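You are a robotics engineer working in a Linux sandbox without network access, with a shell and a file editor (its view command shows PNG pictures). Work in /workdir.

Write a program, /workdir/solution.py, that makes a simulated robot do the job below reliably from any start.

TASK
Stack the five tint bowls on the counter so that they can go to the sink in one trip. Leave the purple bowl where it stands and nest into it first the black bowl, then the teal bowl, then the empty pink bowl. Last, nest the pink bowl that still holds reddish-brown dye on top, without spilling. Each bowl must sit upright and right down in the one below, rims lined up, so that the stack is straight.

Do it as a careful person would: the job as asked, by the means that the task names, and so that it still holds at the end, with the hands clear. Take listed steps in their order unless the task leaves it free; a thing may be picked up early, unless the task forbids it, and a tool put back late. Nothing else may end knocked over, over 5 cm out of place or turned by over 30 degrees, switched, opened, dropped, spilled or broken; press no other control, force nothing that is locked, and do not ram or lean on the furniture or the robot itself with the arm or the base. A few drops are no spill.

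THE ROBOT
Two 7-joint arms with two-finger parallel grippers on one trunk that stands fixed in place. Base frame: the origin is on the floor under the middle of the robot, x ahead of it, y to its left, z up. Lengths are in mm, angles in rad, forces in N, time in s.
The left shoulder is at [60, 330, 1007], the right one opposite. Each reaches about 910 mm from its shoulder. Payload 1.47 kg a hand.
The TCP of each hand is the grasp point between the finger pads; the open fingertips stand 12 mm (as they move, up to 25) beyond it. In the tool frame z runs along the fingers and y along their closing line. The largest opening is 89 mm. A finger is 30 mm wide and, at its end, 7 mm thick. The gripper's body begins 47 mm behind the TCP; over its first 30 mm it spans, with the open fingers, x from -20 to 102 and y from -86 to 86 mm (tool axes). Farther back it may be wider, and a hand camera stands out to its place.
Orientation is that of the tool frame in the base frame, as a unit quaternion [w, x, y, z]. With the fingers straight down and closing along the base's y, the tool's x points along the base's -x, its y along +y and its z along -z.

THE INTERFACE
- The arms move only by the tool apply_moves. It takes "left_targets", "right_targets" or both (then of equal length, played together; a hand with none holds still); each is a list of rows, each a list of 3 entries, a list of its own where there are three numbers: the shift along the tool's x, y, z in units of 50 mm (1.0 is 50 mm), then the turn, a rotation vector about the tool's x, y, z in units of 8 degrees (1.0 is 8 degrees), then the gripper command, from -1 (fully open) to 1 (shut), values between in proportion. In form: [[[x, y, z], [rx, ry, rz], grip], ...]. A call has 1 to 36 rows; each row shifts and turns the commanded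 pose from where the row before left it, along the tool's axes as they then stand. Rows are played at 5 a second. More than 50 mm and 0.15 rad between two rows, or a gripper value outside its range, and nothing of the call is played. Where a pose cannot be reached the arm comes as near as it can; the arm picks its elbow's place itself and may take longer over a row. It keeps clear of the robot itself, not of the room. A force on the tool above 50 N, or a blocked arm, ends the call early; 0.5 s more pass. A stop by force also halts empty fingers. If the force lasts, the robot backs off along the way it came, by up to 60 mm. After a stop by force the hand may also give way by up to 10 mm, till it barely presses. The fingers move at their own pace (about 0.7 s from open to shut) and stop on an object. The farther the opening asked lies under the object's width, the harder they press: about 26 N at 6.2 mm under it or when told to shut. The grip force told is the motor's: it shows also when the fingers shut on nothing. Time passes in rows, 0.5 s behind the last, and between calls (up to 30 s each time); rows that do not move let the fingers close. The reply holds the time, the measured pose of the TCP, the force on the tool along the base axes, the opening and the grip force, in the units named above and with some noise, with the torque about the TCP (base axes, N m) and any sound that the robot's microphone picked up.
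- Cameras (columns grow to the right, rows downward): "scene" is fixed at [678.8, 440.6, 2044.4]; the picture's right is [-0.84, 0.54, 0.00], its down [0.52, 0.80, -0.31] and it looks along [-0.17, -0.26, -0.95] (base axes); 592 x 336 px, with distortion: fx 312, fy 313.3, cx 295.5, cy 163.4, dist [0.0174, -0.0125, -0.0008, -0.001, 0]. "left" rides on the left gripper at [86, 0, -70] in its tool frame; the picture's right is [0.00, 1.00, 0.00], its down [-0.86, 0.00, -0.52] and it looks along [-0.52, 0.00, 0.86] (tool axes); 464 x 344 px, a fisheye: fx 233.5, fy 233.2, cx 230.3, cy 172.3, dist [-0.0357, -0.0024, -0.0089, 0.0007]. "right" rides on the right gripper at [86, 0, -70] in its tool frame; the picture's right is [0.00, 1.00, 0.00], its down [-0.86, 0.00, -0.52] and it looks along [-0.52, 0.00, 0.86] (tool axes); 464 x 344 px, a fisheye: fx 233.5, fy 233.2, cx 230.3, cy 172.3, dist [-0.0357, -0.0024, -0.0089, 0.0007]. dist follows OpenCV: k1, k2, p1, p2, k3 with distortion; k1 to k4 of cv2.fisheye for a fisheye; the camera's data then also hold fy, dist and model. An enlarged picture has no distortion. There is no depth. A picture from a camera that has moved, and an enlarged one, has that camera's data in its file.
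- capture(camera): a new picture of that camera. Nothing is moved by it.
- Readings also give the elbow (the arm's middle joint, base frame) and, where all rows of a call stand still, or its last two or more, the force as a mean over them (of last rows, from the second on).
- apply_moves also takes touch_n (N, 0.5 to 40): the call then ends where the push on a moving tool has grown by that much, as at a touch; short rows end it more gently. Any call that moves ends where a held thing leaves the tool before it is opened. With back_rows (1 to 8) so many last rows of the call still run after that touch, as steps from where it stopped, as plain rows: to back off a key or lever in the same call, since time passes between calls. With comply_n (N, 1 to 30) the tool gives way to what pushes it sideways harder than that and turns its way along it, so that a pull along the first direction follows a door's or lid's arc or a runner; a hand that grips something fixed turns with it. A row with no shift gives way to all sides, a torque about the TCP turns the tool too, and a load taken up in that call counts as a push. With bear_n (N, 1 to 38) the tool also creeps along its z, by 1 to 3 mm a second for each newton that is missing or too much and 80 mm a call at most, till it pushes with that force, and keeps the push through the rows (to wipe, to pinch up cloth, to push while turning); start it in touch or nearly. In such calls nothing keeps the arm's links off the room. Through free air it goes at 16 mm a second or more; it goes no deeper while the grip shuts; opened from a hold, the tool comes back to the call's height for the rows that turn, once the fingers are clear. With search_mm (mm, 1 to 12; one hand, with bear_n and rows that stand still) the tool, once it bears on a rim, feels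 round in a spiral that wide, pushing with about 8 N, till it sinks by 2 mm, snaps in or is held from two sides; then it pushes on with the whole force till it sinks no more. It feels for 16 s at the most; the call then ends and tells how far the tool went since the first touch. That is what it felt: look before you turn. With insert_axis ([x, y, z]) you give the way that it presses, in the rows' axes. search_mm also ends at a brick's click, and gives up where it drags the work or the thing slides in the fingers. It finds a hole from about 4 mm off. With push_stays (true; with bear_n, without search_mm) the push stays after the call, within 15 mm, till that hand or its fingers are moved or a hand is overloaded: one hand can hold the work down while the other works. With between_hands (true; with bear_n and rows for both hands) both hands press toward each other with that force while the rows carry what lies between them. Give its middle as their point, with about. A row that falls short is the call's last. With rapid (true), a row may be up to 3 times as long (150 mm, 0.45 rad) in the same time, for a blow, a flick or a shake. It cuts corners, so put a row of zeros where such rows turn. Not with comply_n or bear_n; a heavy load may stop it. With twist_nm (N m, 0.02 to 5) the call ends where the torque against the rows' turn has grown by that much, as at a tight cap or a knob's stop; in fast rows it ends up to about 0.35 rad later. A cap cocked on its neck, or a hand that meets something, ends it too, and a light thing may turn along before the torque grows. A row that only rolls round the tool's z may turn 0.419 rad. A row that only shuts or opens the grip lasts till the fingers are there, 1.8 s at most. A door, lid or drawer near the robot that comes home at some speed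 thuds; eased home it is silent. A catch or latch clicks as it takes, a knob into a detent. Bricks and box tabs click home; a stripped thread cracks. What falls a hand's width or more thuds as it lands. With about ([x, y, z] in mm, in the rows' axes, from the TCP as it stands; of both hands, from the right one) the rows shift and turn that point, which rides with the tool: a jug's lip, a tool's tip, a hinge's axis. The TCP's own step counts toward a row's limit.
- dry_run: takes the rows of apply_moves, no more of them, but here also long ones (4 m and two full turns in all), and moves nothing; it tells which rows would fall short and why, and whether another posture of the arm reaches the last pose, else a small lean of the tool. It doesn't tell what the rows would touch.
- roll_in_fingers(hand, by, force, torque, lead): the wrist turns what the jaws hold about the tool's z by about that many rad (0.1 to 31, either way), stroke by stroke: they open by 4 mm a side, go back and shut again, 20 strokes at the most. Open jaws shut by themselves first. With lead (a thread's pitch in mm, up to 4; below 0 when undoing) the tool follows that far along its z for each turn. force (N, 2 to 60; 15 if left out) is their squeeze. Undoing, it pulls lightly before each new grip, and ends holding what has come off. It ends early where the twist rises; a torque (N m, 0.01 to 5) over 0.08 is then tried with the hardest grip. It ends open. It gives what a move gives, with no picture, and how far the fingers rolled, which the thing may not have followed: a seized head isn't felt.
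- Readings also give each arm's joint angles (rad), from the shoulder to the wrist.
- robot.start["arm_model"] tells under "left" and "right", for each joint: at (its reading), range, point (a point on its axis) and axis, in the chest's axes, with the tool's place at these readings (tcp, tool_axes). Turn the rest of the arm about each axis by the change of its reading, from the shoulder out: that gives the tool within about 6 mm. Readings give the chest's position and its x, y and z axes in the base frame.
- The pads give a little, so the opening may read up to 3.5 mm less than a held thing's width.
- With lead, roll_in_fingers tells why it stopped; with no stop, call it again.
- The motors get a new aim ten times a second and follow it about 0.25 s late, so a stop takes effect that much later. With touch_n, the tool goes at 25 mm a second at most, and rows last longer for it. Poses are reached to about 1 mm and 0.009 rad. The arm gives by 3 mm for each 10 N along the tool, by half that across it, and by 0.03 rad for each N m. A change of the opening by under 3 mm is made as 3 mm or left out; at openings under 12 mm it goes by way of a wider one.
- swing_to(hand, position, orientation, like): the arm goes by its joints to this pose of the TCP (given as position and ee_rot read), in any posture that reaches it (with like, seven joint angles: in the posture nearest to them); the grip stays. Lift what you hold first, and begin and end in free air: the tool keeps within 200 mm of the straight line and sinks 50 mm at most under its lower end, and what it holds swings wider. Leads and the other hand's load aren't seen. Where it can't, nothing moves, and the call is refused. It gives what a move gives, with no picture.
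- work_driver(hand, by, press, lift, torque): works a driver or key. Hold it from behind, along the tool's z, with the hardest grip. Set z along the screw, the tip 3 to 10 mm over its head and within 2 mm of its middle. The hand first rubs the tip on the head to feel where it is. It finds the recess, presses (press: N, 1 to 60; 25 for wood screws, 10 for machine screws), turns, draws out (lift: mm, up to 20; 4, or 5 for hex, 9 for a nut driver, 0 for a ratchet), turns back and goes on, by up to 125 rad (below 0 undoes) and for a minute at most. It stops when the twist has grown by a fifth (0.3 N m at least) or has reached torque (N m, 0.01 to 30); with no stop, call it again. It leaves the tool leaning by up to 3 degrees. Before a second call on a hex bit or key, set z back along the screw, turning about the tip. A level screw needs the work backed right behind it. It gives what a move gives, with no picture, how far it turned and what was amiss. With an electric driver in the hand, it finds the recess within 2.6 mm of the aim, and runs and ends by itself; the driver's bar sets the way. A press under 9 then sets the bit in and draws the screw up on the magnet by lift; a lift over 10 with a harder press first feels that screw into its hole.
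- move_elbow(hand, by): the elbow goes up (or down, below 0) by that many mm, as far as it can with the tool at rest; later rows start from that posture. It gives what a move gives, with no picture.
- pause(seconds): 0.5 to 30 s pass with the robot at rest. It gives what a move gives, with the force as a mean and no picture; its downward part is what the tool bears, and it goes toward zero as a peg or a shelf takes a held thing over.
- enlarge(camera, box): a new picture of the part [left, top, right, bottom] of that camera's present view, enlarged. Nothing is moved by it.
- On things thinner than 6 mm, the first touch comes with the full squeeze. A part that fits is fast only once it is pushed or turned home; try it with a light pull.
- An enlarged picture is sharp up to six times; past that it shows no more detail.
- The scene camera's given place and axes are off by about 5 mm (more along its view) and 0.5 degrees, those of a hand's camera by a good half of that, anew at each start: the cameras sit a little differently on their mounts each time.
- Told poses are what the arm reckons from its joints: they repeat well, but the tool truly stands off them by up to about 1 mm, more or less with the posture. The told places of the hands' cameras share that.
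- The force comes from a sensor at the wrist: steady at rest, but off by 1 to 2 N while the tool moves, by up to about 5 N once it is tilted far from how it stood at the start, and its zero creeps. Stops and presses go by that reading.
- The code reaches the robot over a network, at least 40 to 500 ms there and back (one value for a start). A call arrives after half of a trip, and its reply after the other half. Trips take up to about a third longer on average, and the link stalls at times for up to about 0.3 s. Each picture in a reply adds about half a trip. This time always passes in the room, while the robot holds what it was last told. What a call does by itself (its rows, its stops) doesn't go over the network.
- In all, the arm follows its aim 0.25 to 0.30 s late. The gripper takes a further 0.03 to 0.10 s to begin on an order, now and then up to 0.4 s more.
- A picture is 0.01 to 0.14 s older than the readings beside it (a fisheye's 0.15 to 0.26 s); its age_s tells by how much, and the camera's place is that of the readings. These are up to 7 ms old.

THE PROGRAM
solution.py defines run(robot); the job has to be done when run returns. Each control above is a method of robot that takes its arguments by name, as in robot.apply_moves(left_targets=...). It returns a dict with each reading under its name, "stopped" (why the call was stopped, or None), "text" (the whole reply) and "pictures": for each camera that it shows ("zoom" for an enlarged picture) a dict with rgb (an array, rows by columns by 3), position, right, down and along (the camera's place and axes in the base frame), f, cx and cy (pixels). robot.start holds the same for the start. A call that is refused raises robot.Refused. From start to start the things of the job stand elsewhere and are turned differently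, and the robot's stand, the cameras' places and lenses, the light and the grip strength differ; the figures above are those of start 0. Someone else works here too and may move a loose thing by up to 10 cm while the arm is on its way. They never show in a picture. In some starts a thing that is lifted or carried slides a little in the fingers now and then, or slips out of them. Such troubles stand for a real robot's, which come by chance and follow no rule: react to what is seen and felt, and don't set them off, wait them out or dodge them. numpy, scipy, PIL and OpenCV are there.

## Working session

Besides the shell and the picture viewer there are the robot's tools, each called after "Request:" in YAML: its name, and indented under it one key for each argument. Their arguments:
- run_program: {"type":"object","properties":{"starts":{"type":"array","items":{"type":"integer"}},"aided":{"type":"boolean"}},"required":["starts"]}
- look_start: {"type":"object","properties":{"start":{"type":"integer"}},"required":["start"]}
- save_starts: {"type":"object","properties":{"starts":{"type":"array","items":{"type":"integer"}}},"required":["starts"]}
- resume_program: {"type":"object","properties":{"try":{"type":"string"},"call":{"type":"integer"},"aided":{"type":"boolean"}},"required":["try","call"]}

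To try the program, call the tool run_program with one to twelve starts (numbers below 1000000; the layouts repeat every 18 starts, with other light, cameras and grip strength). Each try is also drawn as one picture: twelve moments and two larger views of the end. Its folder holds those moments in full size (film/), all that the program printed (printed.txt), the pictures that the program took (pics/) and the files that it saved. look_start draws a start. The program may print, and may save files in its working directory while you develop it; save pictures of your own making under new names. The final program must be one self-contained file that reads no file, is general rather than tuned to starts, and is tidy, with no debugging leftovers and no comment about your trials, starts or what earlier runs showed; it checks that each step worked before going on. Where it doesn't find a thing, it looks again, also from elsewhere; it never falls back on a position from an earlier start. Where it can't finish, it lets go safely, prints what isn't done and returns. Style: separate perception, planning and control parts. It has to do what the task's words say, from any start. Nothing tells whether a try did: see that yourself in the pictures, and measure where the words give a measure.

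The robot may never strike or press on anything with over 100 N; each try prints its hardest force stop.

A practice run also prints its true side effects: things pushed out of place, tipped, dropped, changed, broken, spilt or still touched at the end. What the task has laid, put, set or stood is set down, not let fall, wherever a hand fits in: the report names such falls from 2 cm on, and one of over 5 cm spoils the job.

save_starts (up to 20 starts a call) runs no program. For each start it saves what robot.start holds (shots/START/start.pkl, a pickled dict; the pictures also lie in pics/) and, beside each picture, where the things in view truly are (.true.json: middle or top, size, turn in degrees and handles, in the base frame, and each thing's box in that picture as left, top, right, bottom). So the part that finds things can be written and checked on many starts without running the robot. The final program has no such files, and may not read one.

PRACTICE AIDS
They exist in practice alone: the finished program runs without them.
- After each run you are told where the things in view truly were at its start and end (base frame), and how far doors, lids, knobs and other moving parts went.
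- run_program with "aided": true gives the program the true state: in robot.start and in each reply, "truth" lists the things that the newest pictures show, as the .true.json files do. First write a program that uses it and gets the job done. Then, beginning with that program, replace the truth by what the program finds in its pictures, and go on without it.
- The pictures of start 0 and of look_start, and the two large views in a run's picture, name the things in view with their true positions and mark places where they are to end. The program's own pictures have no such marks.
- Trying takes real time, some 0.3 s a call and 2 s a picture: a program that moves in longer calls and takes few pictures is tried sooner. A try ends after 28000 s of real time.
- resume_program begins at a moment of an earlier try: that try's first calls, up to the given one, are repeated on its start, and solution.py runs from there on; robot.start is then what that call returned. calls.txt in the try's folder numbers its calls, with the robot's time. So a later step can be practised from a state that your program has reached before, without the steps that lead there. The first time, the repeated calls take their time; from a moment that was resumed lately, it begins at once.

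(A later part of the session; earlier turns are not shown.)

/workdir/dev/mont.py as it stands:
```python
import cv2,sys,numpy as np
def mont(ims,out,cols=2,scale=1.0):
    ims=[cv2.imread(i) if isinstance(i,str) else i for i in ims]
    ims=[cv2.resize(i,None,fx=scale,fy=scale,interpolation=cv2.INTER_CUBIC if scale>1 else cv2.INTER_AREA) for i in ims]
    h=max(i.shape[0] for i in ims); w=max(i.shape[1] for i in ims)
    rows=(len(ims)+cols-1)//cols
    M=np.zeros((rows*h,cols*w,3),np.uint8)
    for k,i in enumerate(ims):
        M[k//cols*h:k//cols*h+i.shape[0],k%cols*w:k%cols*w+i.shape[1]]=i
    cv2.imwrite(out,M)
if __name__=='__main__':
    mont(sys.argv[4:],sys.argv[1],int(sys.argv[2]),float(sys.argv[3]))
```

View /workdir/pics/a.png

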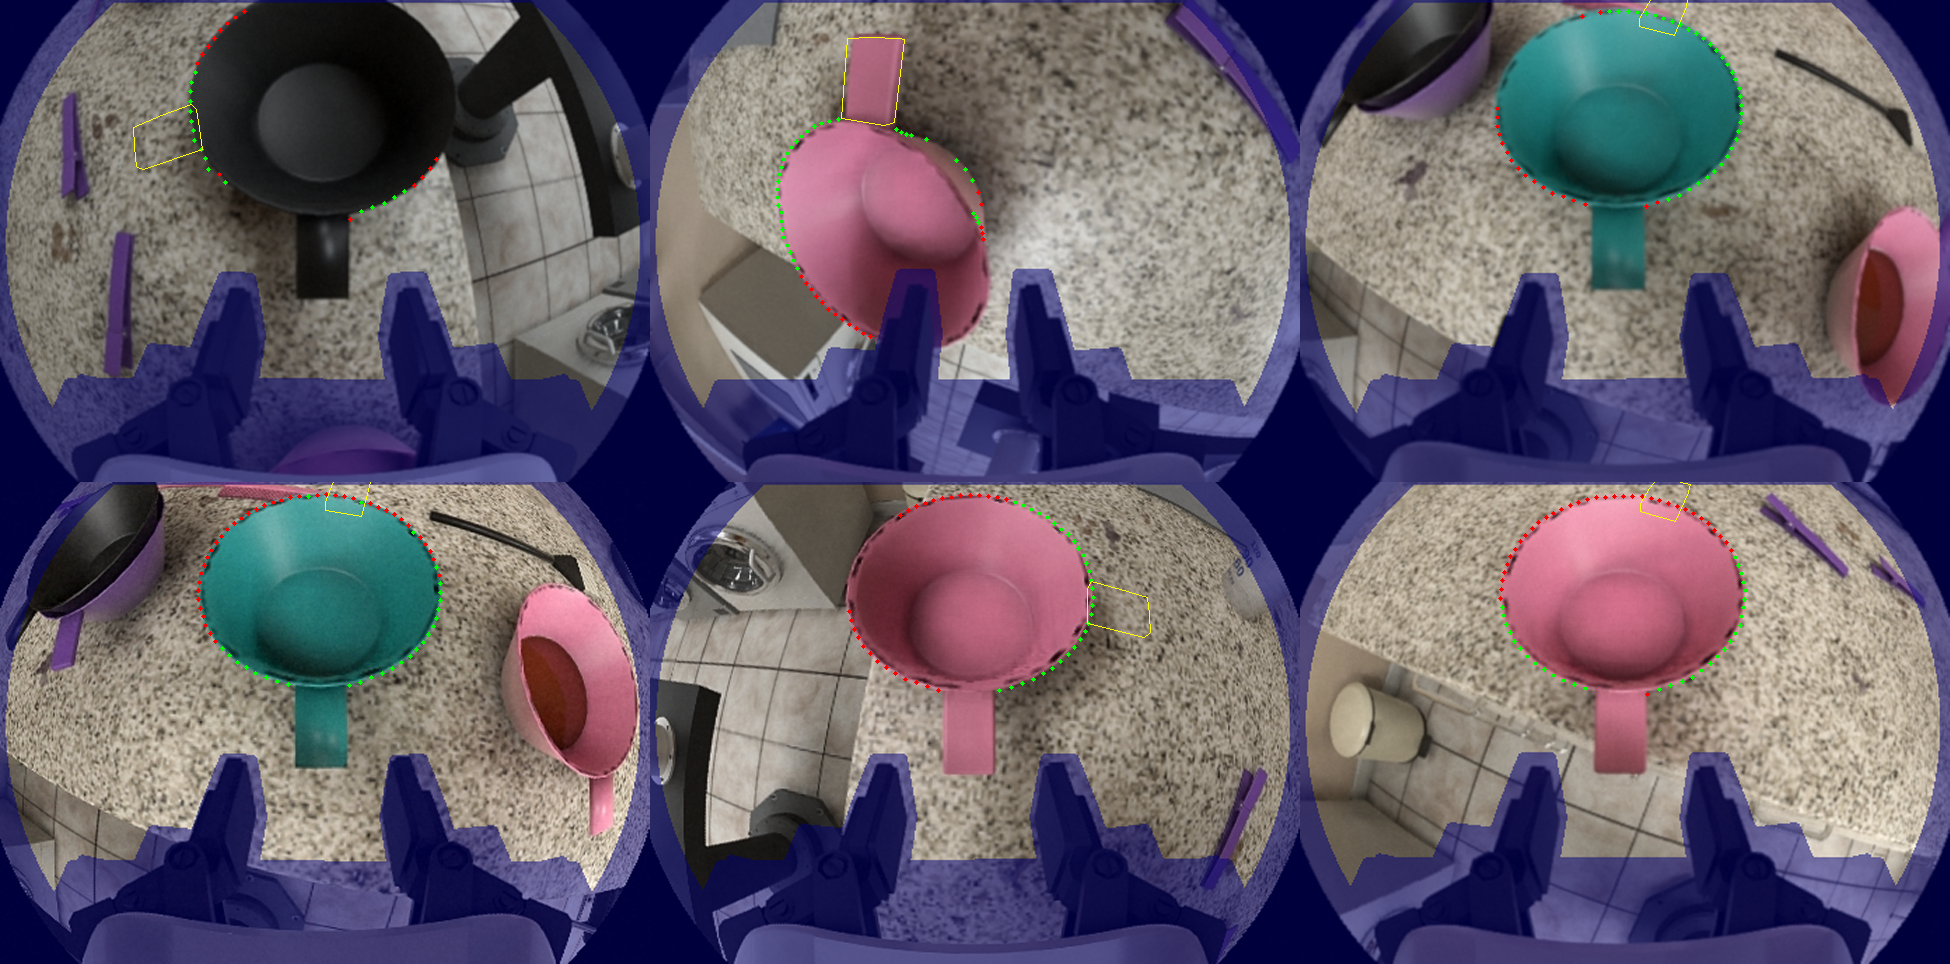

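```bash
cd /workdir && ls dev runs | head -80 && cat dev/p0_geometry.py dev/p1_vision.py
```

```text
dev:
aid.py
aided_job.py
base.py
cam.py
mont.py
p0_geometry.py
p1_vision.py
p2_planning.py
p3_arm.py
t_common.py
t_fit.py
t_plan.py

runs:
002_start0
003_start0
004_start0
005_start0
005_start1
005_start2
005_start3
005_start4
005_start5
006_start10
006_start11
006_start12
006_start13
006_start14
006_start15
006_start16
006_start17
006_start6
006_start7
006_start8
006_start9
"""Nest four tint bowls into the purple one.

Each bowl is carried by its handle.  A bowl whose handle is out of reach is first
taken by its wall and turned on the spot.  Lengths are in mm, angles in rad.
"""
from dataclasses import dataclass, replace

import cv2
import numpy as np
from scipy.optimize import least_squares
from scipy.spatial.transform import Rotation

# ======================================================================
# Geometry
# ======================================================================

UP = np.array([0.0, 0.0, 1.0])
DEG = np.pi / 180

# A bowl's frame: origin in the middle of its foot, x along the handle, z up its axis.
RIM_RADIUS = 64.5
FOOT_RADIUS = 44.0
HEIGHT = 61.0
WALL_SLOPE = 20 * DEG
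HANDLE_END = 102.0
HANDLE_WIDTH = 24.0
HANDLE_TOP = 57.0
NEST_STEP = 15.0

FINGERTIP = 25.0
FULL_GAP = 88.8


def wrap(angle):
    return (angle + np.pi) % (2 * np.pi) - np.pi


def unit(angle):
    return np.array([np.cos(angle), np.sin(angle), 0.0])


def bearing(vector):
    return np.arctan2(vector[1], vector[0])


def rotation(vector):
    return Rotation.from_rotvec(vector).as_matrix()


def rotation_vector(matrix):
    return Rotation.from_matrix(matrix).as_rotvec()


def flat_distance(a, b):
    return float(np.hypot(a[0] - b[0], a[1] - b[1]))


class Pose:
    """A frame: its origin p, and its axes as the columns of R."""

    def __init__(self, p, R):
        self.p = np.array(p, float)
        self.R = np.array(R, float)

    @staticmethod
    def upright(p, heading):
        return Pose(p, rotation(heading * UP))

    def __matmul__(self, other):
        return Pose(self.apply(other.p), self.R @ other.R)

    def inverse(self):
        return Pose(-self.R.T @ self.p, self.R.T)

    def apply(self, points):
        return np.asarray(points, float) @ self.R.T + self.p

    def shifted(self, by):
        return Pose(self.p + by, self.R)

    def raised(self, by):
        return self.shifted(by * UP)

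    def backed(self, by):
        return self.shifted(-by * self.R[:, 2])

    def toward(self, other, share):
        turn = rotation_vector(self.R.T @ other.R)
        return Pose(self.p + share * (other.p - self.p), self.R @ rotation(share * turn))

    def distance(self, other):
        return float(np.linalg.norm(other.p - self.p))

    def angle(self, other):
        return float(np.linalg.norm(rotation_vector(self.R.T @ other.R)))

    @property
    def heading(self):
        return bearing(self.R[:, 0])

    @property
    def tilt(self):
        return float(np.arccos(np.clip(self.R[2, 2], -1, 1)))


def tool_axes(heading, lean):
    """Fingers down, camera side toward the heading, fingertips leaning that way too."""
    return rotation(heading * UP) @ np.diag([1.0, -1.0, -1.0]) @ rotation([0, lean, 0])


# ======================================================================
# Perception
# ======================================================================

# Hue in degrees, and the saturation from which a pixel counts as that colour.
TINTS = {"purple": (268, 0.20), "teal": (178, 0.24), "pink": (338, 0.25), "brown": (10, 0.45)}
COLOURS = {"purple": "purple", "black": "black", "teal": "teal", "pink": "pink", "dye": "pink"}
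DYE_LEVEL = 20.0


def ring(radius, height, count=48):
    angles = np.arange(count) * 2 * np.pi / count
    return np.column_stack([radius * np.cos(angles), radius * np.sin(angles), np.full(count, height)])


def block(xs, ys, zs):
    """Points on a box, close enough to follow a fisheye's bent lines."""
    return np.array([(x, y, z) for x in np.linspace(*xs, 3) for y in np.linspace(*ys, 3)
                     for z in np.linspace(*zs, 3)])


BODY = np.vstack([ring(RIM_RADIUS, HEIGHT), ring(FOOT_RADIUS, 0.0)])
HANDLE = block((RIM_RADIUS, HANDLE_END), (-HANDLE_WIDTH / 2, HANDLE_WIDTH / 2), (HANDLE_TOP - 8, HANDLE_TOP))


def hand_blocks(gap):
    """The parts of a hand that its own camera sees, in the tool frame."""
    half = gap / 2
    blocks = [block((-20, 40), (-50, 50), (-70, -47))]
    for s in (-1, 1):
        blocks.append(block((-16, 16), (s * (half - 1), s * (half + 11)), (-25, FINGERTIP - 13 * (gap / FULL_GAP) ** 3)))
        blocks.append(block((-18, 18), (s * (half - 3), s * (half + 24)), (-50, -16)))
        blocks.append(block((-20, 20), (s * half, s * (half + 42)), (-60, -34)))
    return blocks


class View:
    """A picture with its camera, and the things known to stand in its way."""

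    def __init__(self, picture, mount=None, blocks=()):
        self.picture = picture
        self.told = Pose(picture["position"], np.column_stack([picture[k] for k in ("right", "down", "along")]))
        self.camera = self.told if mount is None else self.told @ mount
        rgb = cv2.GaussianBlur(np.asarray(picture["rgb"], np.float32) / 255, (0, 0), 0.6)
        self.hsv = cv2.cvtColor(rgb, cv2.COLOR_RGB2HSV)
        self.maps = {}
        self.clear = np.zeros(rgb.shape[:2], np.uint8)
        self.clear[2:-2, 2:-2] = 1
        if picture.get("model") == "fisheye":
            rows, columns = np.indices(self.clear.shape)
            self.clear[np.hypot(columns - picture["cx"], rows - picture["cy"]) > 0.97 * picture["f"]] = 0
        self.clear = self.without(blocks)

    def project(self, points, camera=None):
        x, y, z = np.moveaxis((camera or self.camera).inverse().apply(points), -1, 0)
        k = self.picture.get("dist")
        if self.picture.get("model") == "fisheye":
            r = np.hypot(x, y) + 1e-9
            angle = np.minimum(np.arctan2(r, z), 1.3)
            scale = angle * np.polyval([k[3], k[2], k[1], k[0], 1], angle ** 2) / r
            u, v = x * scale, y * scale
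        else:
            z = np.maximum(z, 0.4 * np.hypot(x, y) + 1e-6)
            u, v = x / z, y / z
            if k is not None:
                r2 = np.minimum(u * u + v * v, 2.0)
                scale = np.polyval([k[4], k[1], k[0], 1], r2)
                u, v = (u * scale + 2 * k[2] * u * v + k[3] * (r2 + 2 * u * u),
                        v * scale + 2 * k[3] * u * v + k[2] * (r2 + 2 * v * v))
        f = self.picture["f"]
        return np.stack([u * f + self.picture["cx"], v * self.picture.get("fy", f) + self.picture["cy"]], -1)

    def without(self, blocks):
        """The clear part of the picture, less what these convex blocks of points cover."""
        mask = self.clear.copy()
        for points in blocks:
            if (self.camera.inverse().apply(points)[:, 2] > 0).any():
                hull = cv2.convexHull(np.round(self.project(points)).astype(np.int32))
                cv2.fillConvexPoly(mask, hull, 0)
                cv2.polylines(mask, [hull], True, 0, 3)
        return mask

    def likeness(self, colour):
        """For each pixel, from 0 to 1, how well it fits that colour."""
        if colour not in self.maps:
            hue, saturation, value = np.moveaxis(self.hsv, -1, 0)
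            if colour == "black":
                grey = (saturation < 0.3) & (value > 0.3) & (self.clear > 0)
                light = np.median(value[grey]) if grey.any() else 0.6
                fit = np.clip((0.72 - value / light) / 0.36, 0, 1)
                fit *= np.clip((0.12 - saturation * value) / 0.05, 0, 1)
            else:
                aim, least = TINTS[colour]
                off = abs((hue - aim + 180) % 360 - 180)
                fit = np.clip(0.5 + (saturation - least) / 0.24, 0, 1)
                fit *= np.clip((36 - off) / 16, 0, 1) * np.clip((value - 0.06) / 0.08, 0, 1)
            self.maps[colour] = fit.astype(np.float32)
        return self.maps[colour]

    def pixel_size(self, point):
        return np.linalg.norm(point - self.camera.p) / self.picture["f"]


def sample(image, pixels):
    """The image's values at these pixels; zero outside it."""
    flat = np.asarray(pixels, np.float32).reshape(-1, 2)
    padded = np.pad(flat, ((0, -len(flat) % 1024), (0, 0))).reshape(-1, 1024, 2)
    values = cv2.remap(image.astype(np.float32, copy=False), padded, None, cv2.INTER_LINEAR)
    return values.ravel()[:len(flat)].reshape(np.shape(pixels)[:-1])


def outline(eye, nested, covered):
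    """A bowl's outline as seen from the eye: rows of point, tangent and a point on its coloured side.

    Of a bowl nested in another only the rim counts, and of a covered one only the rim's near side.
    All is in the bowl's frame.
    """
    rim, foot = ring(RIM_RADIUS, HEIGHT, 72), ring(FOOT_RADIUS, 0.0, 72)
    around = np.cross(UP, ring(1.0, 0.0, 72))
    wall_shows = ((eye - rim) * ring(np.cos(WALL_SLOPE), -np.sin(WALL_SLOPE), 72)).sum(axis=1) > 0
    middle = HEIGHT * UP
    if covered:
        rows = [(rim[k], around[k], 2 * rim[k] - middle) for k in np.nonzero(wall_shows)[0]]
    else:
        rows = [(rim[k], around[k], middle) for k in np.nonzero(~wall_shows)[0]]
    if not nested:
        rows += [(foot[k], around[k], 0 * UP) for k in np.nonzero(wall_shows)[0][::2]]
        for k in np.nonzero(wall_shows != np.roll(wall_shows, 1))[0]:
            rise = rim[k] - foot[k]
            rows += [(foot[k] + share * rise, rise / HEIGHT, share * middle) for share in np.linspace(0.2, 0.85, 8)]
    return np.array(rows).reshape(-1, 3, 3)


def handle_outline(eye):
    """The two long edges of a handle's outline, in the form that outline gives."""
    rows = []
    for side in (-1, 1):
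        z = HANDLE_TOP - 8 * (side * eye[1] > HANDLE_WIDTH / 2)
        rows += [((r, side * HANDLE_WIDTH / 2, z), (1, 0, 0), (r, 0, HANDLE_TOP - 4))
                 for r in np.linspace(RIM_RADIUS + 8, HANDLE_END - 5, 6)]
    return np.array(rows, float)


@dataclass
class Edges:
    """Where points of a bowl's outline were found in a view."""
    view: View
    points: np.ndarray
    pixels: np.ndarray
    normals: np.ndarray
    size: float
    sought: int

    def misses(self, bowl, camera=None):
        """How far the outline of a bowl in this pose lies from them, in mm."""
        shift = self.view.project(bowl.apply(self.points), camera) - self.pixels
        return (shift * self.normals).sum(axis=1) * self.size


def trace(view, colour, bowl, rows, clear, reach):
    """Look across each row of an outline, up to reach mm either way, for the colour's edge."""
    size = view.pixel_size(bowl.apply(0.7 * HEIGHT * UP))
    pixels = view.project(bowl.apply(rows[:, 0]))
    along = view.project(bowl.apply(rows[:, 0] + rows[:, 1])) - pixels
    normals = along[:, ::-1] * [1, -1] / (np.linalg.norm(along, axis=1, keepdims=True) + 1e-9)
    normals *= np.sign(((pixels - view.project(bowl.apply(rows[:, 2]))) * normals).sum(axis=1, keepdims=True))
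    step = max(0.5, 0.6 / size)
    width, count = 5, max(4, int(reach / size / step))
    offsets = (np.arange(-count - width, count + width) + 0.5) * step
    across = pixels[:, None] + offsets[:, None] * normals[:, None]
    sums = np.pad(np.cumsum(sample(view.likeness(colour), across), axis=1), ((0, 0), (1, 0)))
    drop = (2 * sums[:, width:-width] - sums[:, :-2 * width] - sums[:, 2 * width:]) / width
    best = np.argmax(drop - 0.15 * np.linspace(-1, 1, 2 * count + 1) ** 2, axis=1).clip(1, 2 * count - 1)
    before, peak, after = (drop[np.arange(len(rows)), best + k] for k in (-1, 0, 1))
    fine = np.clip((after - before) / (2 * np.maximum(2 * peak - before - after, 1e-3)), -1, 1)
    found = pixels + ((best - count + fine) * step)[:, None] * normals
    sought = sample(clear, pixels) > 0.99
    good = sought & (peak > 0.3)
    for side in (-1, 1):
        good &= sample(clear, found + side * width * step * normals) > 0.99
    return Edges(view, rows[good, 0], found[good], normals[good], size, int(sought.sum()))


def nudged(bowl, change):
    """The bowl shifted by change[:3] in its own axes and turned by change[3:] about its rim's middle."""
    middle = HEIGHT * UP
    R = rotation(change[3:])
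    return bowl @ Pose(change[:3] + middle - R @ middle, R)


@dataclass
class Fit:
    pose: Pose
    edges: list
    share: float
    count: int

    @property
    def good(self):
        return self.share > 0.55 and self.count >= 16


def fit_bowl(views, colour, guess, spread, reaches=(14, 6, 3), nested=False, covered=False, hidden=()):
    """Lay a bowl's outline on its edges in these views.

    spread tells how far each of the six ways of nudging may be off the guess; zero holds it.
    hidden lists blocks of points that may stand before the bowl.
    """
    spread = np.array(spread, float)
    free = np.diag(spread)[:, spread > 0]
    masks = [view.without(hidden) for view in views]
    change, bowl = np.zeros(free.shape[1]), guess
    for reach in reaches:
        edges = []
        for view, mask in zip(views, masks):
            rows = outline(bowl.inverse().apply(view.camera.p), nested, covered)
            if len(rows):
                edges.append(trace(view, colour, bowl, rows, mask, reach))
        if sum(len(e.points) for e in edges) < 8:
            return Fit(guess, [], 0.0, 0)

        def misses(x):
            pose = nudged(guess, free @ x)
            scaled = [soften(e.misses(pose) / max(0.8, 0.6 * e.size), reach / 3) for e in edges]
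            return np.concatenate(scaled + [x])

        change = least_squares(misses, change, diff_step=None, method="lm", max_nfev=200).x
        bowl = nudged(guess, free @ change)
    count = sum(int((abs(e.misses(bowl)) < max(1.8, 0.8 * e.size)).sum()) for e in edges)
    return Fit(bowl, edges, count / max(1, sum(e.sought for e in edges)), count)


def soften(misses, scale):
    """Misses whose squares grow only slowly beyond the scale, so that stray edges count little."""
    return np.sign(misses) * scale * np.sqrt(np.log1p((misses / scale) ** 2))


def fit_handle(view, colour, bowl, hidden=(), within=np.pi):
    """The bowl turned so that its handle lies where the view shows it, or None if it shows none."""
    clear = view.without([bowl.apply(BODY), *hidden])
    turns = np.arange(-within, within, 2 * DEG)
    radii = np.linspace(RIM_RADIUS + 6, HANDLE_END - 5, 6)
    strips = []
    for ys in ((-7, 0, 7), (-24, -19), (19, 24)):
        patch = np.array([(r, y, HANDLE_TOP - 3) for r in radii for y in ys])
        pixels = view.project(bowl.apply(np.einsum("tij,pj->tpi", rotation(turns[:, None] * UP), patch)))
        weight = sample(clear, pixels)
        seen = weight.sum(axis=1)
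        strips.append((sample(view.likeness(colour), pixels) * weight).sum(axis=1) / np.maximum(seen, 0.4 * len(patch)))
    score = strips[0] - 0.5 * (strips[1] + strips[2])
    if score.max() < 0.4:
        return None
    near = abs(wrap(turns - turns[score.argmax()])) < 12 * DEG
    weight = np.maximum(score - 0.6 * score.max(), 0) * near
    turn = bearing([weight @ np.cos(turns), weight @ np.sin(turns)])
    return bowl @ Pose.upright(0 * UP, turn)


def search(view, colour, height, around, span):
    """Places on the plane at that height where an upright bowl of this colour may stand, the best first."""
    cell = 4.0
    xs, ys = (around[k] + np.arange(-span[k] - 90, span[k] + 91, cell) for k in (0, 1))
    plane = np.stack([*np.meshgrid(xs, ys, indexing="ij"), np.full((len(xs), len(ys)), height + HEIGHT)], -1)
    pixels = view.project(plane)
    clear = sample(view.clear, pixels)
    colours = sample(view.likeness(colour), pixels) * clear
    radius = cell * np.hypot(*np.meshgrid(*[np.arange(-21, 22)] * 2))

    def mean(inner, outer):
        kernel = ((radius > inner) & (radius < outer)).astype(np.float32)
        seen = np.maximum(cv2.filter2D(clear, -1, kernel, borderType=cv2.BORDER_CONSTANT), 0.5 * kernel.sum())
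        return cv2.filter2D(colours, -1, kernel, borderType=cv2.BORDER_CONSTANT) / seen

    score = mean(RIM_RADIUS - 20, RIM_RADIUS - 2) - mean(RIM_RADIUS + 3, RIM_RADIUS + 19)
    peaks = np.argwhere((score == cv2.dilate(score, np.ones((15, 15), np.uint8))) & (score > 0.25))
    peaks = sorted(peaks, key=lambda at: -score[tuple(at)])[:6]
    return [np.array([xs[i], ys[j], height]) for i, j in peaks]


def dye_share(view, bowl):
    """How much of the bowl's visible floor is covered in dye; None if the view doesn't show the floor."""
    floor = np.vstack([ring(r, DYE_LEVEL, 16) for r in (10, 24, 38)])
    eye = bowl.inverse().apply(view.camera.p)
    at_rim = floor + (eye - floor) * (HEIGHT - DYE_LEVEL) / (eye[2] - DYE_LEVEL)
    pixels = view.project(bowl.apply(floor))
    shown = (np.hypot(at_rim[:, 0], at_rim[:, 1]) < RIM_RADIUS - 6) & (sample(view.clear, pixels) > 0.99)
    return float(sample(view.likeness("brown"), pixels)[shown].mean()) if shown.sum() >= 6 else None
```

```bash
cd /workdir && cat dev/p2_planning.py dev/p3_arm.py
```

```text
# ======================================================================
# Planning
# ======================================================================

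SHOULDERS = {"left": np.array([60.0, 330.0, 1007.0]), "right": np.array([60.0, -330.0, 1007.0])}
WRIST_BEHIND_TCP = 247.0
WRIST_OFFSET = 76.0
WRIST_REACH = 640.0
WRIST_TURN = 165 * DEG

OPEN_FOR_HANDLE = 52.0
OPEN_TO_RELEASE = 38.0
OPEN_FOR_WALL = 32.0
APPROACH = 45.0
CARRY_HEIGHT = 22.0
TURN_HEIGHT = 5.0
CLEARANCE = 12.0
HANDLE_STAGGER = 44 * DEG


def handle_grip(lean):
    """The tool in a bowl's frame, with the pads on the two sides of the handle."""
    R = tool_axes(np.pi, lean)
    tips = np.array([RIM_RADIUS + 6 + 15 * np.cos(lean), 0.0, HANDLE_TOP - 14])
    return Pose(tips - FINGERTIP * R[:, 2], R)


def wall_grip(at, camera_side):
    """The tool in a bowl's frame, pinching the wall at that angle from the handle."""
    z = -(np.sin(WALL_SLOPE) * unit(at) + np.cos(WALL_SLOPE) * UP)
    x = camera_side * unit(at + np.pi / 2)
    rim = (RIM_RADIUS - 3.5) * unit(at) + HEIGHT * UP
    return Pose(rim + (26 - FINGERTIP) * z, np.column_stack([x, np.cross(z, x), z]))


def hand_points(gap):
    """Points on the outside of the hand, in the tool frame."""
    half = gap / 2
    points = [(x, s * y, z) for x in (-15, 0, 15) for s in (-1, 1)
              for y, z in ((half, FINGERTIP), (half + 8, FINGERTIP), (half + 14, 0), (half + 32, -25))]
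    points += [(x, y, -47) for x in (-20, 20) for y in np.linspace(-half - 42, half + 42, 5)]
    points += [(x, y, -47) for x in (60, 102) for y in (-35, 0, 35)]
    points += [(*(55 * unit(a))[:2], z) for a in np.arange(8) * np.pi / 4 for z in (-77, -120, -170)]
    return np.array(points, float)


def handle_points():
    return np.array([(r, y, HANDLE_TOP - 8) for r in (72, 87, HANDLE_END)
                     for y in (-HANDLE_WIDTH / 2, HANDLE_WIDTH / 2)])


def bowl_points():
    rings = [((FOOT_RADIUS + s * (RIM_RADIUS - FOOT_RADIUS)) * unit(a) + s * HEIGHT * UP)
             for s in (0, 0.33, 0.67, 1) for a in np.arange(20) * np.pi / 10]
    return np.vstack([rings, handle_points(), np.zeros((1, 3))])


def overlap(points, bowls, margin):
    """How far the points would have to rise to keep that margin from all these bowls."""
    rise = -np.inf
    for bowl in bowls:
        x, y, z = bowl.inverse().apply(points).T
        for near, top in (
                (np.hypot(x, y) < RIM_RADIUS + margin, HEIGHT),
                ((x > 0) & (x < HANDLE_END + margin) & (abs(y) < HANDLE_WIDTH / 2 + margin), HANDLE_TOP)):
            if near.any():
                rise = max(rise, top + margin - z[near].min())
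    return rise


def wrist_turn(side, tool):
    return wrap(tool.heading - bearing(tool.p - SHOULDERS[side]))


def spare_reach(side, tool):
    """How much farther the arm could stretch in this pose; below zero it can't take it."""
    if abs(wrist_turn(side, tool)) > WRIST_TURN:
        return -100.0
    z = tool.R[:, 2]
    arm = tool.p - WRIST_BEHIND_TCP * z - SHOULDERS[side]
    across = arm - (arm @ z) * z
    return WRIST_REACH - np.linalg.norm(arm - WRIST_OFFSET * across / np.linalg.norm(across))


def facing(side, place):
    """The direction from a place to that arm's shoulder."""
    return bearing(SHOULDERS[side] - place)


def grip_is_free(side, tool, gap, others):
    poses = (tool, tool.backed(APPROACH), tool.backed(APPROACH).raised(30))
    return (all(spare_reach(side, pose) > 0 for pose in poses)
            and all(overlap(pose.apply(hand_points(gap)), others, 6.0) <= 0 for pose in poses))


def nest_heading(side, grip, stack, others):
    """The best direction for the handle of the next bowl in the stack, and its cost."""
    top = stack[-1]
    options = []
    for offset in np.arange(-72, 73, 6) * DEG:
        heading = facing(side, top.p) + offset
        if abs(wrap(heading - top.heading)) < HANDLE_STAGGER:
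            continue
        tool = Pose.upright(top.p + NEST_STEP * UP, heading) @ grip
        spare = min(spare_reach(side, tool), spare_reach(side, tool.raised(HEIGHT + CLEARANCE)))
        if spare > 0 and grip_is_free(side, tool, OPEN_TO_RELEASE, others):
            crowded = sum(abs(wrap(heading - low.heading)) < HANDLE_STAGGER for low in stack[-2:-1])
            options.append((abs(offset) / DEG + 25 * crowded + max(0, 30 - spare), heading))
    return min(options, default=None)


def carry_path(start, goal, grip, obstacles, counter):
    """Poses of a bowl from start to above goal: low over the counter, and up where it must."""
    points = np.vstack([bowl_points(), grip.apply(hand_points(HANDLE_WIDTH))])
    turn = wrap(goal.heading - np.pi) - wrap(start.heading - np.pi)
    count = int(max(flat_distance(start.p, goal.p) / 8, abs(turn) / (4 * DEG))) + 2
    path = []
    for share in np.linspace(0, 1, count):
        place = start.p + share * (goal.p - start.p)
        pose = Pose.upright([*place[:2], counter + CARRY_HEIGHT], start.heading + share * turn)
        path.append(pose.raised(max(0, overlap(pose.apply(points), obstacles, CLEARANCE))))
    heights = np.array([pose.p[2] for pose in path])
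    ramp = 10.0 * abs(np.arange(count)[:, None] - np.arange(count))
    return [pose.raised(z - pose.p[2]) for pose, z in zip(path, (heights - ramp).max(axis=1))]


@dataclass
class Pick:
    side: str
    grip: Pose
    cost: float


def plan_pick(side, bowl, stack, others, nests=None):
    """A grip on the handle with which that arm can both take and nest the bowl, or None."""
    away = abs(wrap(bowl.heading - np.pi))
    if away > 115 * DEG:
        return None
    nests = {} if nests is None else nests
    picks = []
    for lean in (40, 30, 50, 20):
        grip = handle_grip(lean * DEG)
        tool = bowl @ grip
        if not grip_is_free(side, tool, OPEN_FOR_HANDLE, stack + others):
            continue
        if lean not in nests:
            nests[lean] = nest_heading(side, grip, stack, others)
        if nests[lean] is not None:
            tight = max(0, 30 - spare_reach(side, tool.raised(60)))
            picks.append(Pick(side, grip, 2 * abs(lean - 40) + tight + 0.3 * nests[lean][0]))
    return min(picks, key=lambda pick: pick.cost, default=None)


@dataclass
class Turn:
    side: str
    grip: Pose
    angle: float
    cost: float


def plan_turn(side, bowl, stack, others):
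    """A pinch of the wall and a turn on the spot that bring the handle toward the robot, or None."""
    step = 10 * DEG
    obstacles = stack + others

    def turned(angle):
        return Pose.upright(bowl.p, bowl.heading + angle)

    steps = range(-36, 37)
    sweep = {k: overlap(turned(k * step).apply(handle_points()), obstacles, 4.0) <= 0 for k in steps}
    front = round(wrap(facing(side, bowl.p) - bowl.heading) / step)
    places = range(front - 9, front + 10)
    free = {(k, camera): grip_is_free(side, bowl @ wall_grip(k * step, camera), OPEN_FOR_WALL, obstacles)
            for k in places for camera in (-1, 1)}
    nests = {}
    ends = {}
    turns = []
    for first, camera in free:
        if abs(wrap(first * step)) < 34 * DEG:
            continue
        for way in (-1, 1):
            count = 0
            while free.get((first + count, camera)) and (count == 0 or sweep[count]):
                if count:
                    if count not in ends:
                        pick = plan_pick(side, turned(count * step), stack, others, nests)
                        ends[count] = 200 if pick is None else pick.cost
                    left = abs(front - count) if abs(front - count) < 18 or not sweep[count + way] else 36 - abs(front - count)
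                    swing = max(abs(first - front), abs(first + count - front))
                    cost = ends[count] + 6 * left + 3 * swing + abs(count)
                    turns.append(Turn(side, wall_grip(first * step, camera), count * step, cost))
                count += way
    return min(turns, key=lambda turn: turn.cost, default=None)


def view_pose(target, heading, lean, distance):
    """The tool pose from which the hand's camera has the target in the clear part of its picture."""
    R = tool_axes(heading, lean)
    sight = np.array([-np.sin(22 * DEG), 0.0, np.cos(22 * DEG)])
    return Pose(target - R @ (np.array([86.0, 0.0, -70.0]) + distance * sight), R)


def park_pose(side, stack_foot):
    """Out of the other arm's way, with the camera on the stack."""
    outward = 1 if side == "left" else -1
    place = np.array([500.0, stack_foot[1] + outward * 360, stack_foot[2] + 190])
    return Pose(place, tool_axes(bearing(stack_foot - place) + outward * 15 * DEG, 70 * DEG))


# ======================================================================
# Control
# ======================================================================

ROW_TIME = 0.2
MAX_ROWS = 36


class Trouble(Exception):
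    """A step didn't work; the scene has to be looked at afresh."""


class Arm:
    """One arm: plays paths of tool poses and keeps its latest readings."""

    def __init__(self, robot, side):
        self.robot = robot
        self.side = side
        self.command = -1.0
        self.read(robot.start)

    def read(self, reply):
        w, x, y, z = reply[self.side + "_ee_rot"]
        self.pose = Pose(reply[self.side + "_position"], Rotation.from_quat([x, y, z, w]).as_matrix())
        self.gap = reply[self.side + "_finger_gap"]
        self.force = np.array(reply[self.side + "_force"], float)
        self.last_joint = reply[self.side + "_joint angles"][6]
        self.stopped = reply.get("stopped")

    def play(self, poses, **options):
        rows, last = [], self.pose
        for pose in poses:
            step = last.inverse() @ pose
            rows.append([(step.p / 50).tolist(), (rotation_vector(step.R) / (8 * DEG)).tolist(), self.command])
            last = pose
        self.read(self.robot.apply_moves(**{self.side + "_targets": rows}, **options))

    def follow(self, path, speed=160.0, rate=0.5):
        """Go along the path with a gentle start and stop."""
        path = [self.pose] + list(path)
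        times = np.cumsum([0] + [max(a.distance(b) / speed, a.angle(b) / rate, 1e-6)
                                 for a, b in zip(path, path[1:])])
        rows = int(1.5 * times[-1] / ROW_TIME) + 2
        calls = -(-rows // (MAX_ROWS - 1))
        shares = np.linspace(0, 1, max(2, -(-rows // calls)) + 1)[1:]
        for call in range(calls):
            at = (call + shares ** 2 * (3 - 2 * shares)) * times[-1] / calls
            poses = []
            for index in np.interp(at, times, np.arange(len(path))):
                low = min(int(index), len(path) - 2)
                poses.append(path[low].toward(path[low + 1], index - low))
            self.play(poses + poses[-1:])
            if self.stopped:
                raise Trouble(f"the {self.side} arm was stopped: {self.stopped}")
        if self.pose.distance(path[-1]) > 12 or self.pose.angle(path[-1]) > 5 * DEG:
            raise Trouble(f"the {self.side} arm fell short of its aim")

    def move(self, goal, speed=160.0):
        self.follow([goal], speed)

    def settle(self, goal):
        """Take out what is left of the error after a move."""
        if self.pose.distance(goal) > 0.8 or self.pose.angle(goal) > 0.25 * DEG:
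            self.move(goal, 40.0)

    def travel(self, goal, safe_height):
        """Take the empty hand to a pose, no lower than the safe height on the way."""
        start = self.pose
        shoulder = SHOULDERS[self.side]
        wound = bearing(start.p - shoulder) + self.last_joint * (1 if self.side == "left" else -1)
        first = wound + wrap(start.heading - wound)
        last = bearing(goal.p - shoulder) + wrist_turn(self.side, goal)
        leans = [Pose(pose.p, rotation(-pose.heading * UP) @ pose.R) for pose in (start, goal)]
        path = []
        for share in np.linspace(0, 1, 25):
            lean = leans[0].toward(leans[1], share)
            pose = Pose(lean.p, rotation((first + share * (last - first)) * UP) @ lean.R)
            path.append(pose.raised(max(0, safe_height - pose.p[2])))
        self.follow(path + [goal], 220.0)

    def set_gap(self, gap):
        self.command = float(np.clip(1 - 2 * gap / FULL_GAP, -1, 1))
        self.play([self.pose] * 3)

    def lower(self, goal, force):
        """Creep to the goal; True if a touch ended the move."""
        count = int(np.clip(self.pose.distance(goal) / 1.5, 2, MAX_ROWS))
        self.play([self.pose.toward(goal, share) for share in np.linspace(0, 1, count + 1)[1:]], touch_n=force)
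        return self.stopped is not None
```

```bash
cd /workdir && cat dev/aided_job.py dev/t_common.py dev/t_fit.py
```

```text
import pickle
_f=open('dbg.txt','w')
_p=print
def print(*a):
    _p(*a,file=_f,flush=True)
    if str(a[0]).startswith('!!'): _p(*a)
np.set_printoptions(suppress=True)
LOG=[]
class Truth:
    def __init__(s,robot):
        s.robot=robot; s.b={}; s.held=None; s.n=0
    def look(s,cam='scene'):
        r=s.robot.capture(camera=cam); s.clock=r.get('clock'); out={}; s.info={}; s.clock=[a.pose.p.round() for a in s.arms.values()]
        for t in r['truth']:
            if 'centre' in t and t['name'].endswith('tint bowl'):
                c=np.array(t['centre'])-18.5*unit(t['yaw']*DEG)-31*UP; n=t['name'].split()[0]
                if n=='pink' and 'dye' in s.b:
                    if flat_distance(s.b['dye'].p,s.b['pink'].p)<20:
                        if c[2]>s.b['pink'].p[2]+6: n='dye'
                    elif np.linalg.norm(c-s.b['dye'].p)<np.linalg.norm(c-s.b['pink'].p): n='dye'
                elif n=='pink' and c[1]<0: n='dye'
                out[n]=Pose.upright(c,t['yaw']*DEG); s.info[n]=(t['tilt'],t['foot_top_z'])
        for t in r['truth']:
            if t['name']=='purple tint bowl' and 'top' in t: out['purple']=Pose.upright(np.array(t['top'])-4*UP,t['yaw']*DEG)
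        for n,v in out.items():
            if n in s.b and n!=s.held and v.distance(s.b[n])>8: print('!!MOVED',n,s.b[n].p.round(),v.p.round(),round(s.b[n].heading/DEG),round(v.heading/DEG),'t',s.clock,s.tag)
        s.b.update(out)
        LOG.append(dict(cam=cam,tag=s.tag,held=s.held,pic=r['pictures'][cam],truth=r['truth'],bowls={n:(v.p,v.heading) for n,v in s.b.items()},info=s.info,hands={k:(a.pose.p,a.pose.R,a.gap) for k,a in s.arms.items()}))
        return out
def run(robot):
    try: job(robot)
    finally: pickle.dump(LOG,open('log.pkl','wb'))
def job(robot):
    arms={s:Arm(robot,s) for s in('left','right')}
    T=Truth(robot); T.arms=arms; T.tag='start'; T.look()
    for A in arms.values():
        A.move(Pose([340,SHOULDERS[A.side][1],1200],A.pose.R))
    for A in arms.values():
        A.travel(park_pose(A.side,T.b['purple'].p),1100)
    stack=['purple']; T.tag='parked'; T.look('left'); T.look('right')
    def inhand(A,n,tag):
        T.tag=tag; o=T.look(A.side)
        if n in o:
            h=A.pose.inverse()@o[n]; print('   ',tag,n,'in tool',h.p.round(1),T.info.get(n),'gap',A.gap,'F',A.force)
        else: print('   ',tag,n,'not seen')
    for n,side,other in [('black','left','right'),('teal','right','left'),('pink','left','right'),('dye','right','left')]:
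        A=arms[side]; print('=====',n)
        for attempt in range(7):
          try:
            T.held=None; T.tag='survey'; T.look()
            bowl=T.b[n]; S=[T.b[k] for k in stack]; O=[v for k,v in T.b.items() if k not in stack and k!=n]
            safe=S[-1].p[2]+HEIGHT+60
            plan=plan_pick(side,bowl,S,O) or plan_turn(side,bowl,S,O)
            if plan is None: print('NO PLAN'); return
            turn=isinstance(plan,Turn); print(type(plan).__name__,round(bowl.heading/DEG),round(getattr(plan,'angle',0)/DEG),round(plan.cost),plan.grip.p.round())
            tool=bowl@plan.grip
            A.command=1-2*(OPEN_FOR_WALL if turn else OPEN_FOR_HANDLE)/FULL_GAP
            A.travel(tool.backed(APPROACH),safe); T.tag='pregrasp'; T.look(side)
            if T.b[n].distance(bowl)>3: continue
            A.move(tool,60); inhand(A,n,'open')
            if T.b[n].distance(bowl)>5: A.move(tool.backed(APPROACH)); continue
            T.held=n; A.set_gap(0); inhand(A,n,'shut')
            if turn:
                A.move(tool.raised(TURN_HEIGHT),40)
                A.follow([Pose.upright(bowl.p+TURN_HEIGHT*UP,bowl.heading+a)@plan.grip for a in np.linspace(0,plan.angle,30)],100,0.45); inhand(A,n,'turned')
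                A.lower(A.pose.raised(-TURN_HEIGHT),2.5); A.set_gap(OPEN_FOR_WALL); A.move(A.pose.backed(APPROACH)); inhand(A,n,'left')
                continue
            A.move(tool.raised(CARRY_HEIGHT),60); inhand(A,n,'lifted')
            for it in range(3):
                S=[T.b[k] for k in stack]; O=[v for k,v in T.b.items() if k not in stack and k!=n]
                seat=Pose.upright(S[-1].p+NEST_STEP*UP,nest_heading(side,plan.grip,S,O)[1])
                path=carry_path(A.pose@plan.grip.inverse(),seat,plan.grip,S+O,905)
                far=[p for p in path if flat_distance(p.p,seat.p)>160]
                if len(far)>1:
                    A.follow([p@plan.grip for p in far],110,0.4); T.b[n]=far[-1]; inhand(A,n,'beside')
                A.follow([p@plan.grip for p in path[len(far):]],110,0.4); T.b[n]=path[-1]; inhand(A,n,'above'); T.look(other)
                if flat_distance(T.b[stack[-1]].p,seat.p)<4: break
            A.move((seat@plan.grip).raised(9),60); A.settle((seat@plan.grip).raised(9)); inhand(A,n,'near')
            t=A.lower((seat@plan.grip).raised(-8),3); print('    touch',t,(A.pose.p-(seat@plan.grip).p).round(1)); inhand(A,n,'touch')
            A.set_gap(OPEN_TO_RELEASE); A.move(A.pose.backed(APPROACH),80); inhand(A,n,'left'); T.look(other)
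            stack.append(n); T.held=None
            print('  STACK',[(k,(T.b[k].p-T.b['purple'].p).round(1).tolist(),T.info.get(k,[0])[0]) for k in stack])
            A.travel(park_pose(side,T.b['purple'].p),safe+20)
            break
          except Trouble as e:
            print('!!TROUBLE',e,'gap',A.gap,A.pose.p,T.tag); T.tag='trouble'; T.look(side); T.look(); print('   ',T.b[n].p,T.info.get(n))
            A.set_gap(40); A.move(A.pose.raised(60))
    T.tag='end'; T.look()
import pickle,sys,glob,time
sys.path.insert(0,'dev')
exec(open('dev/p0_geometry.py').read()+open('dev/p1_vision.py').read())
from mont import mont
np.set_printoptions(precision=2,suppress=True,linewidth=200)
MOUNT=Pose([86,0,-70],np.column_stack([[0,1,0],[-0.857,0,-0.515],[-0.515,0,0.857]]))
def mkview(l,mount=None):
    c=l['pic']
    if l['cam']=='scene': return View(c)
    h=l['hands'][l['cam']]
    if h[0] is None: return None
    return View(c,mount,[Pose(h[0],h[1]).apply(b) for b in hand_blocks(h[2])])
def draw(v,fits,scale=2):
    im=np.array(v.picture['rgb'])[:,:,::-1].copy(); im[v.clear==0]=im[v.clear==0]//2+np.array([60,0,0],np.uint8)
    im=cv2.resize(im,None,fx=scale,fy=scale,interpolation=cv2.INTER_CUBIC)
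    for f in fits:
        for e in f.edges:
            if e.view is v:
                for p,m in zip(e.pixels,e.misses(f.pose)): cv2.circle(im,tuple(int(x) for x in (p+.5)*scale),2,(0,255,0) if abs(m)<1.8 else (0,0,255),-1)
        cv2.polylines(im,[cv2.convexHull(((v.project(f.pose.apply(HANDLE))+.5)*scale).astype(np.int32))],True,(0,255,255),1)
    return im
exec(open('dev/t_common.py').read())
rng=np.random.default_rng(0); ims=[]
for f in sorted(glob.glob('runs/006_start*/log.pkl')):
    L=pickle.load(open(f,'rb')); out=[]
    for i,l in enumerate(L):
        if l['tag']!='pregrasp': continue
        n=L[i+2]['held']; p,h=l['bowls'][n]; v=mkview(l); t0=time.time()
        c=search(v,COLOURS[n],905,p+rng.normal(0,20,3),(120,120))
        g=min(c,key=lambda q:flat_distance(q,p))
        F=fit_bowl([v],COLOURS[n],Pose.upright(g,0),(20,20,0,0,0,0))
        H=fit_handle(v,COLOURS[n],F.pose)
        if H: F.pose=F.pose; dh=wrap(H.heading-h)/DEG
        else: dh=99
        e=Pose(*l['hands'][l['cam']][:2]).R.T@(F.pose.p-p)
        out.append(f"{n[0]}{l['cam'][0]} {np.linalg.norm(e):.1f} s{F.share:.2f} h{dh:.0f}"+('' if g is c[0] else '*'))
        if len(ims)<6 and rng.random()<.12:
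            im=draw(v,[F],1.4); ims.append(im)
    print(f[9:16],' | '.join(out),round(time.time()-t0,2))
mont(ims,'pics/a.png',3)
```

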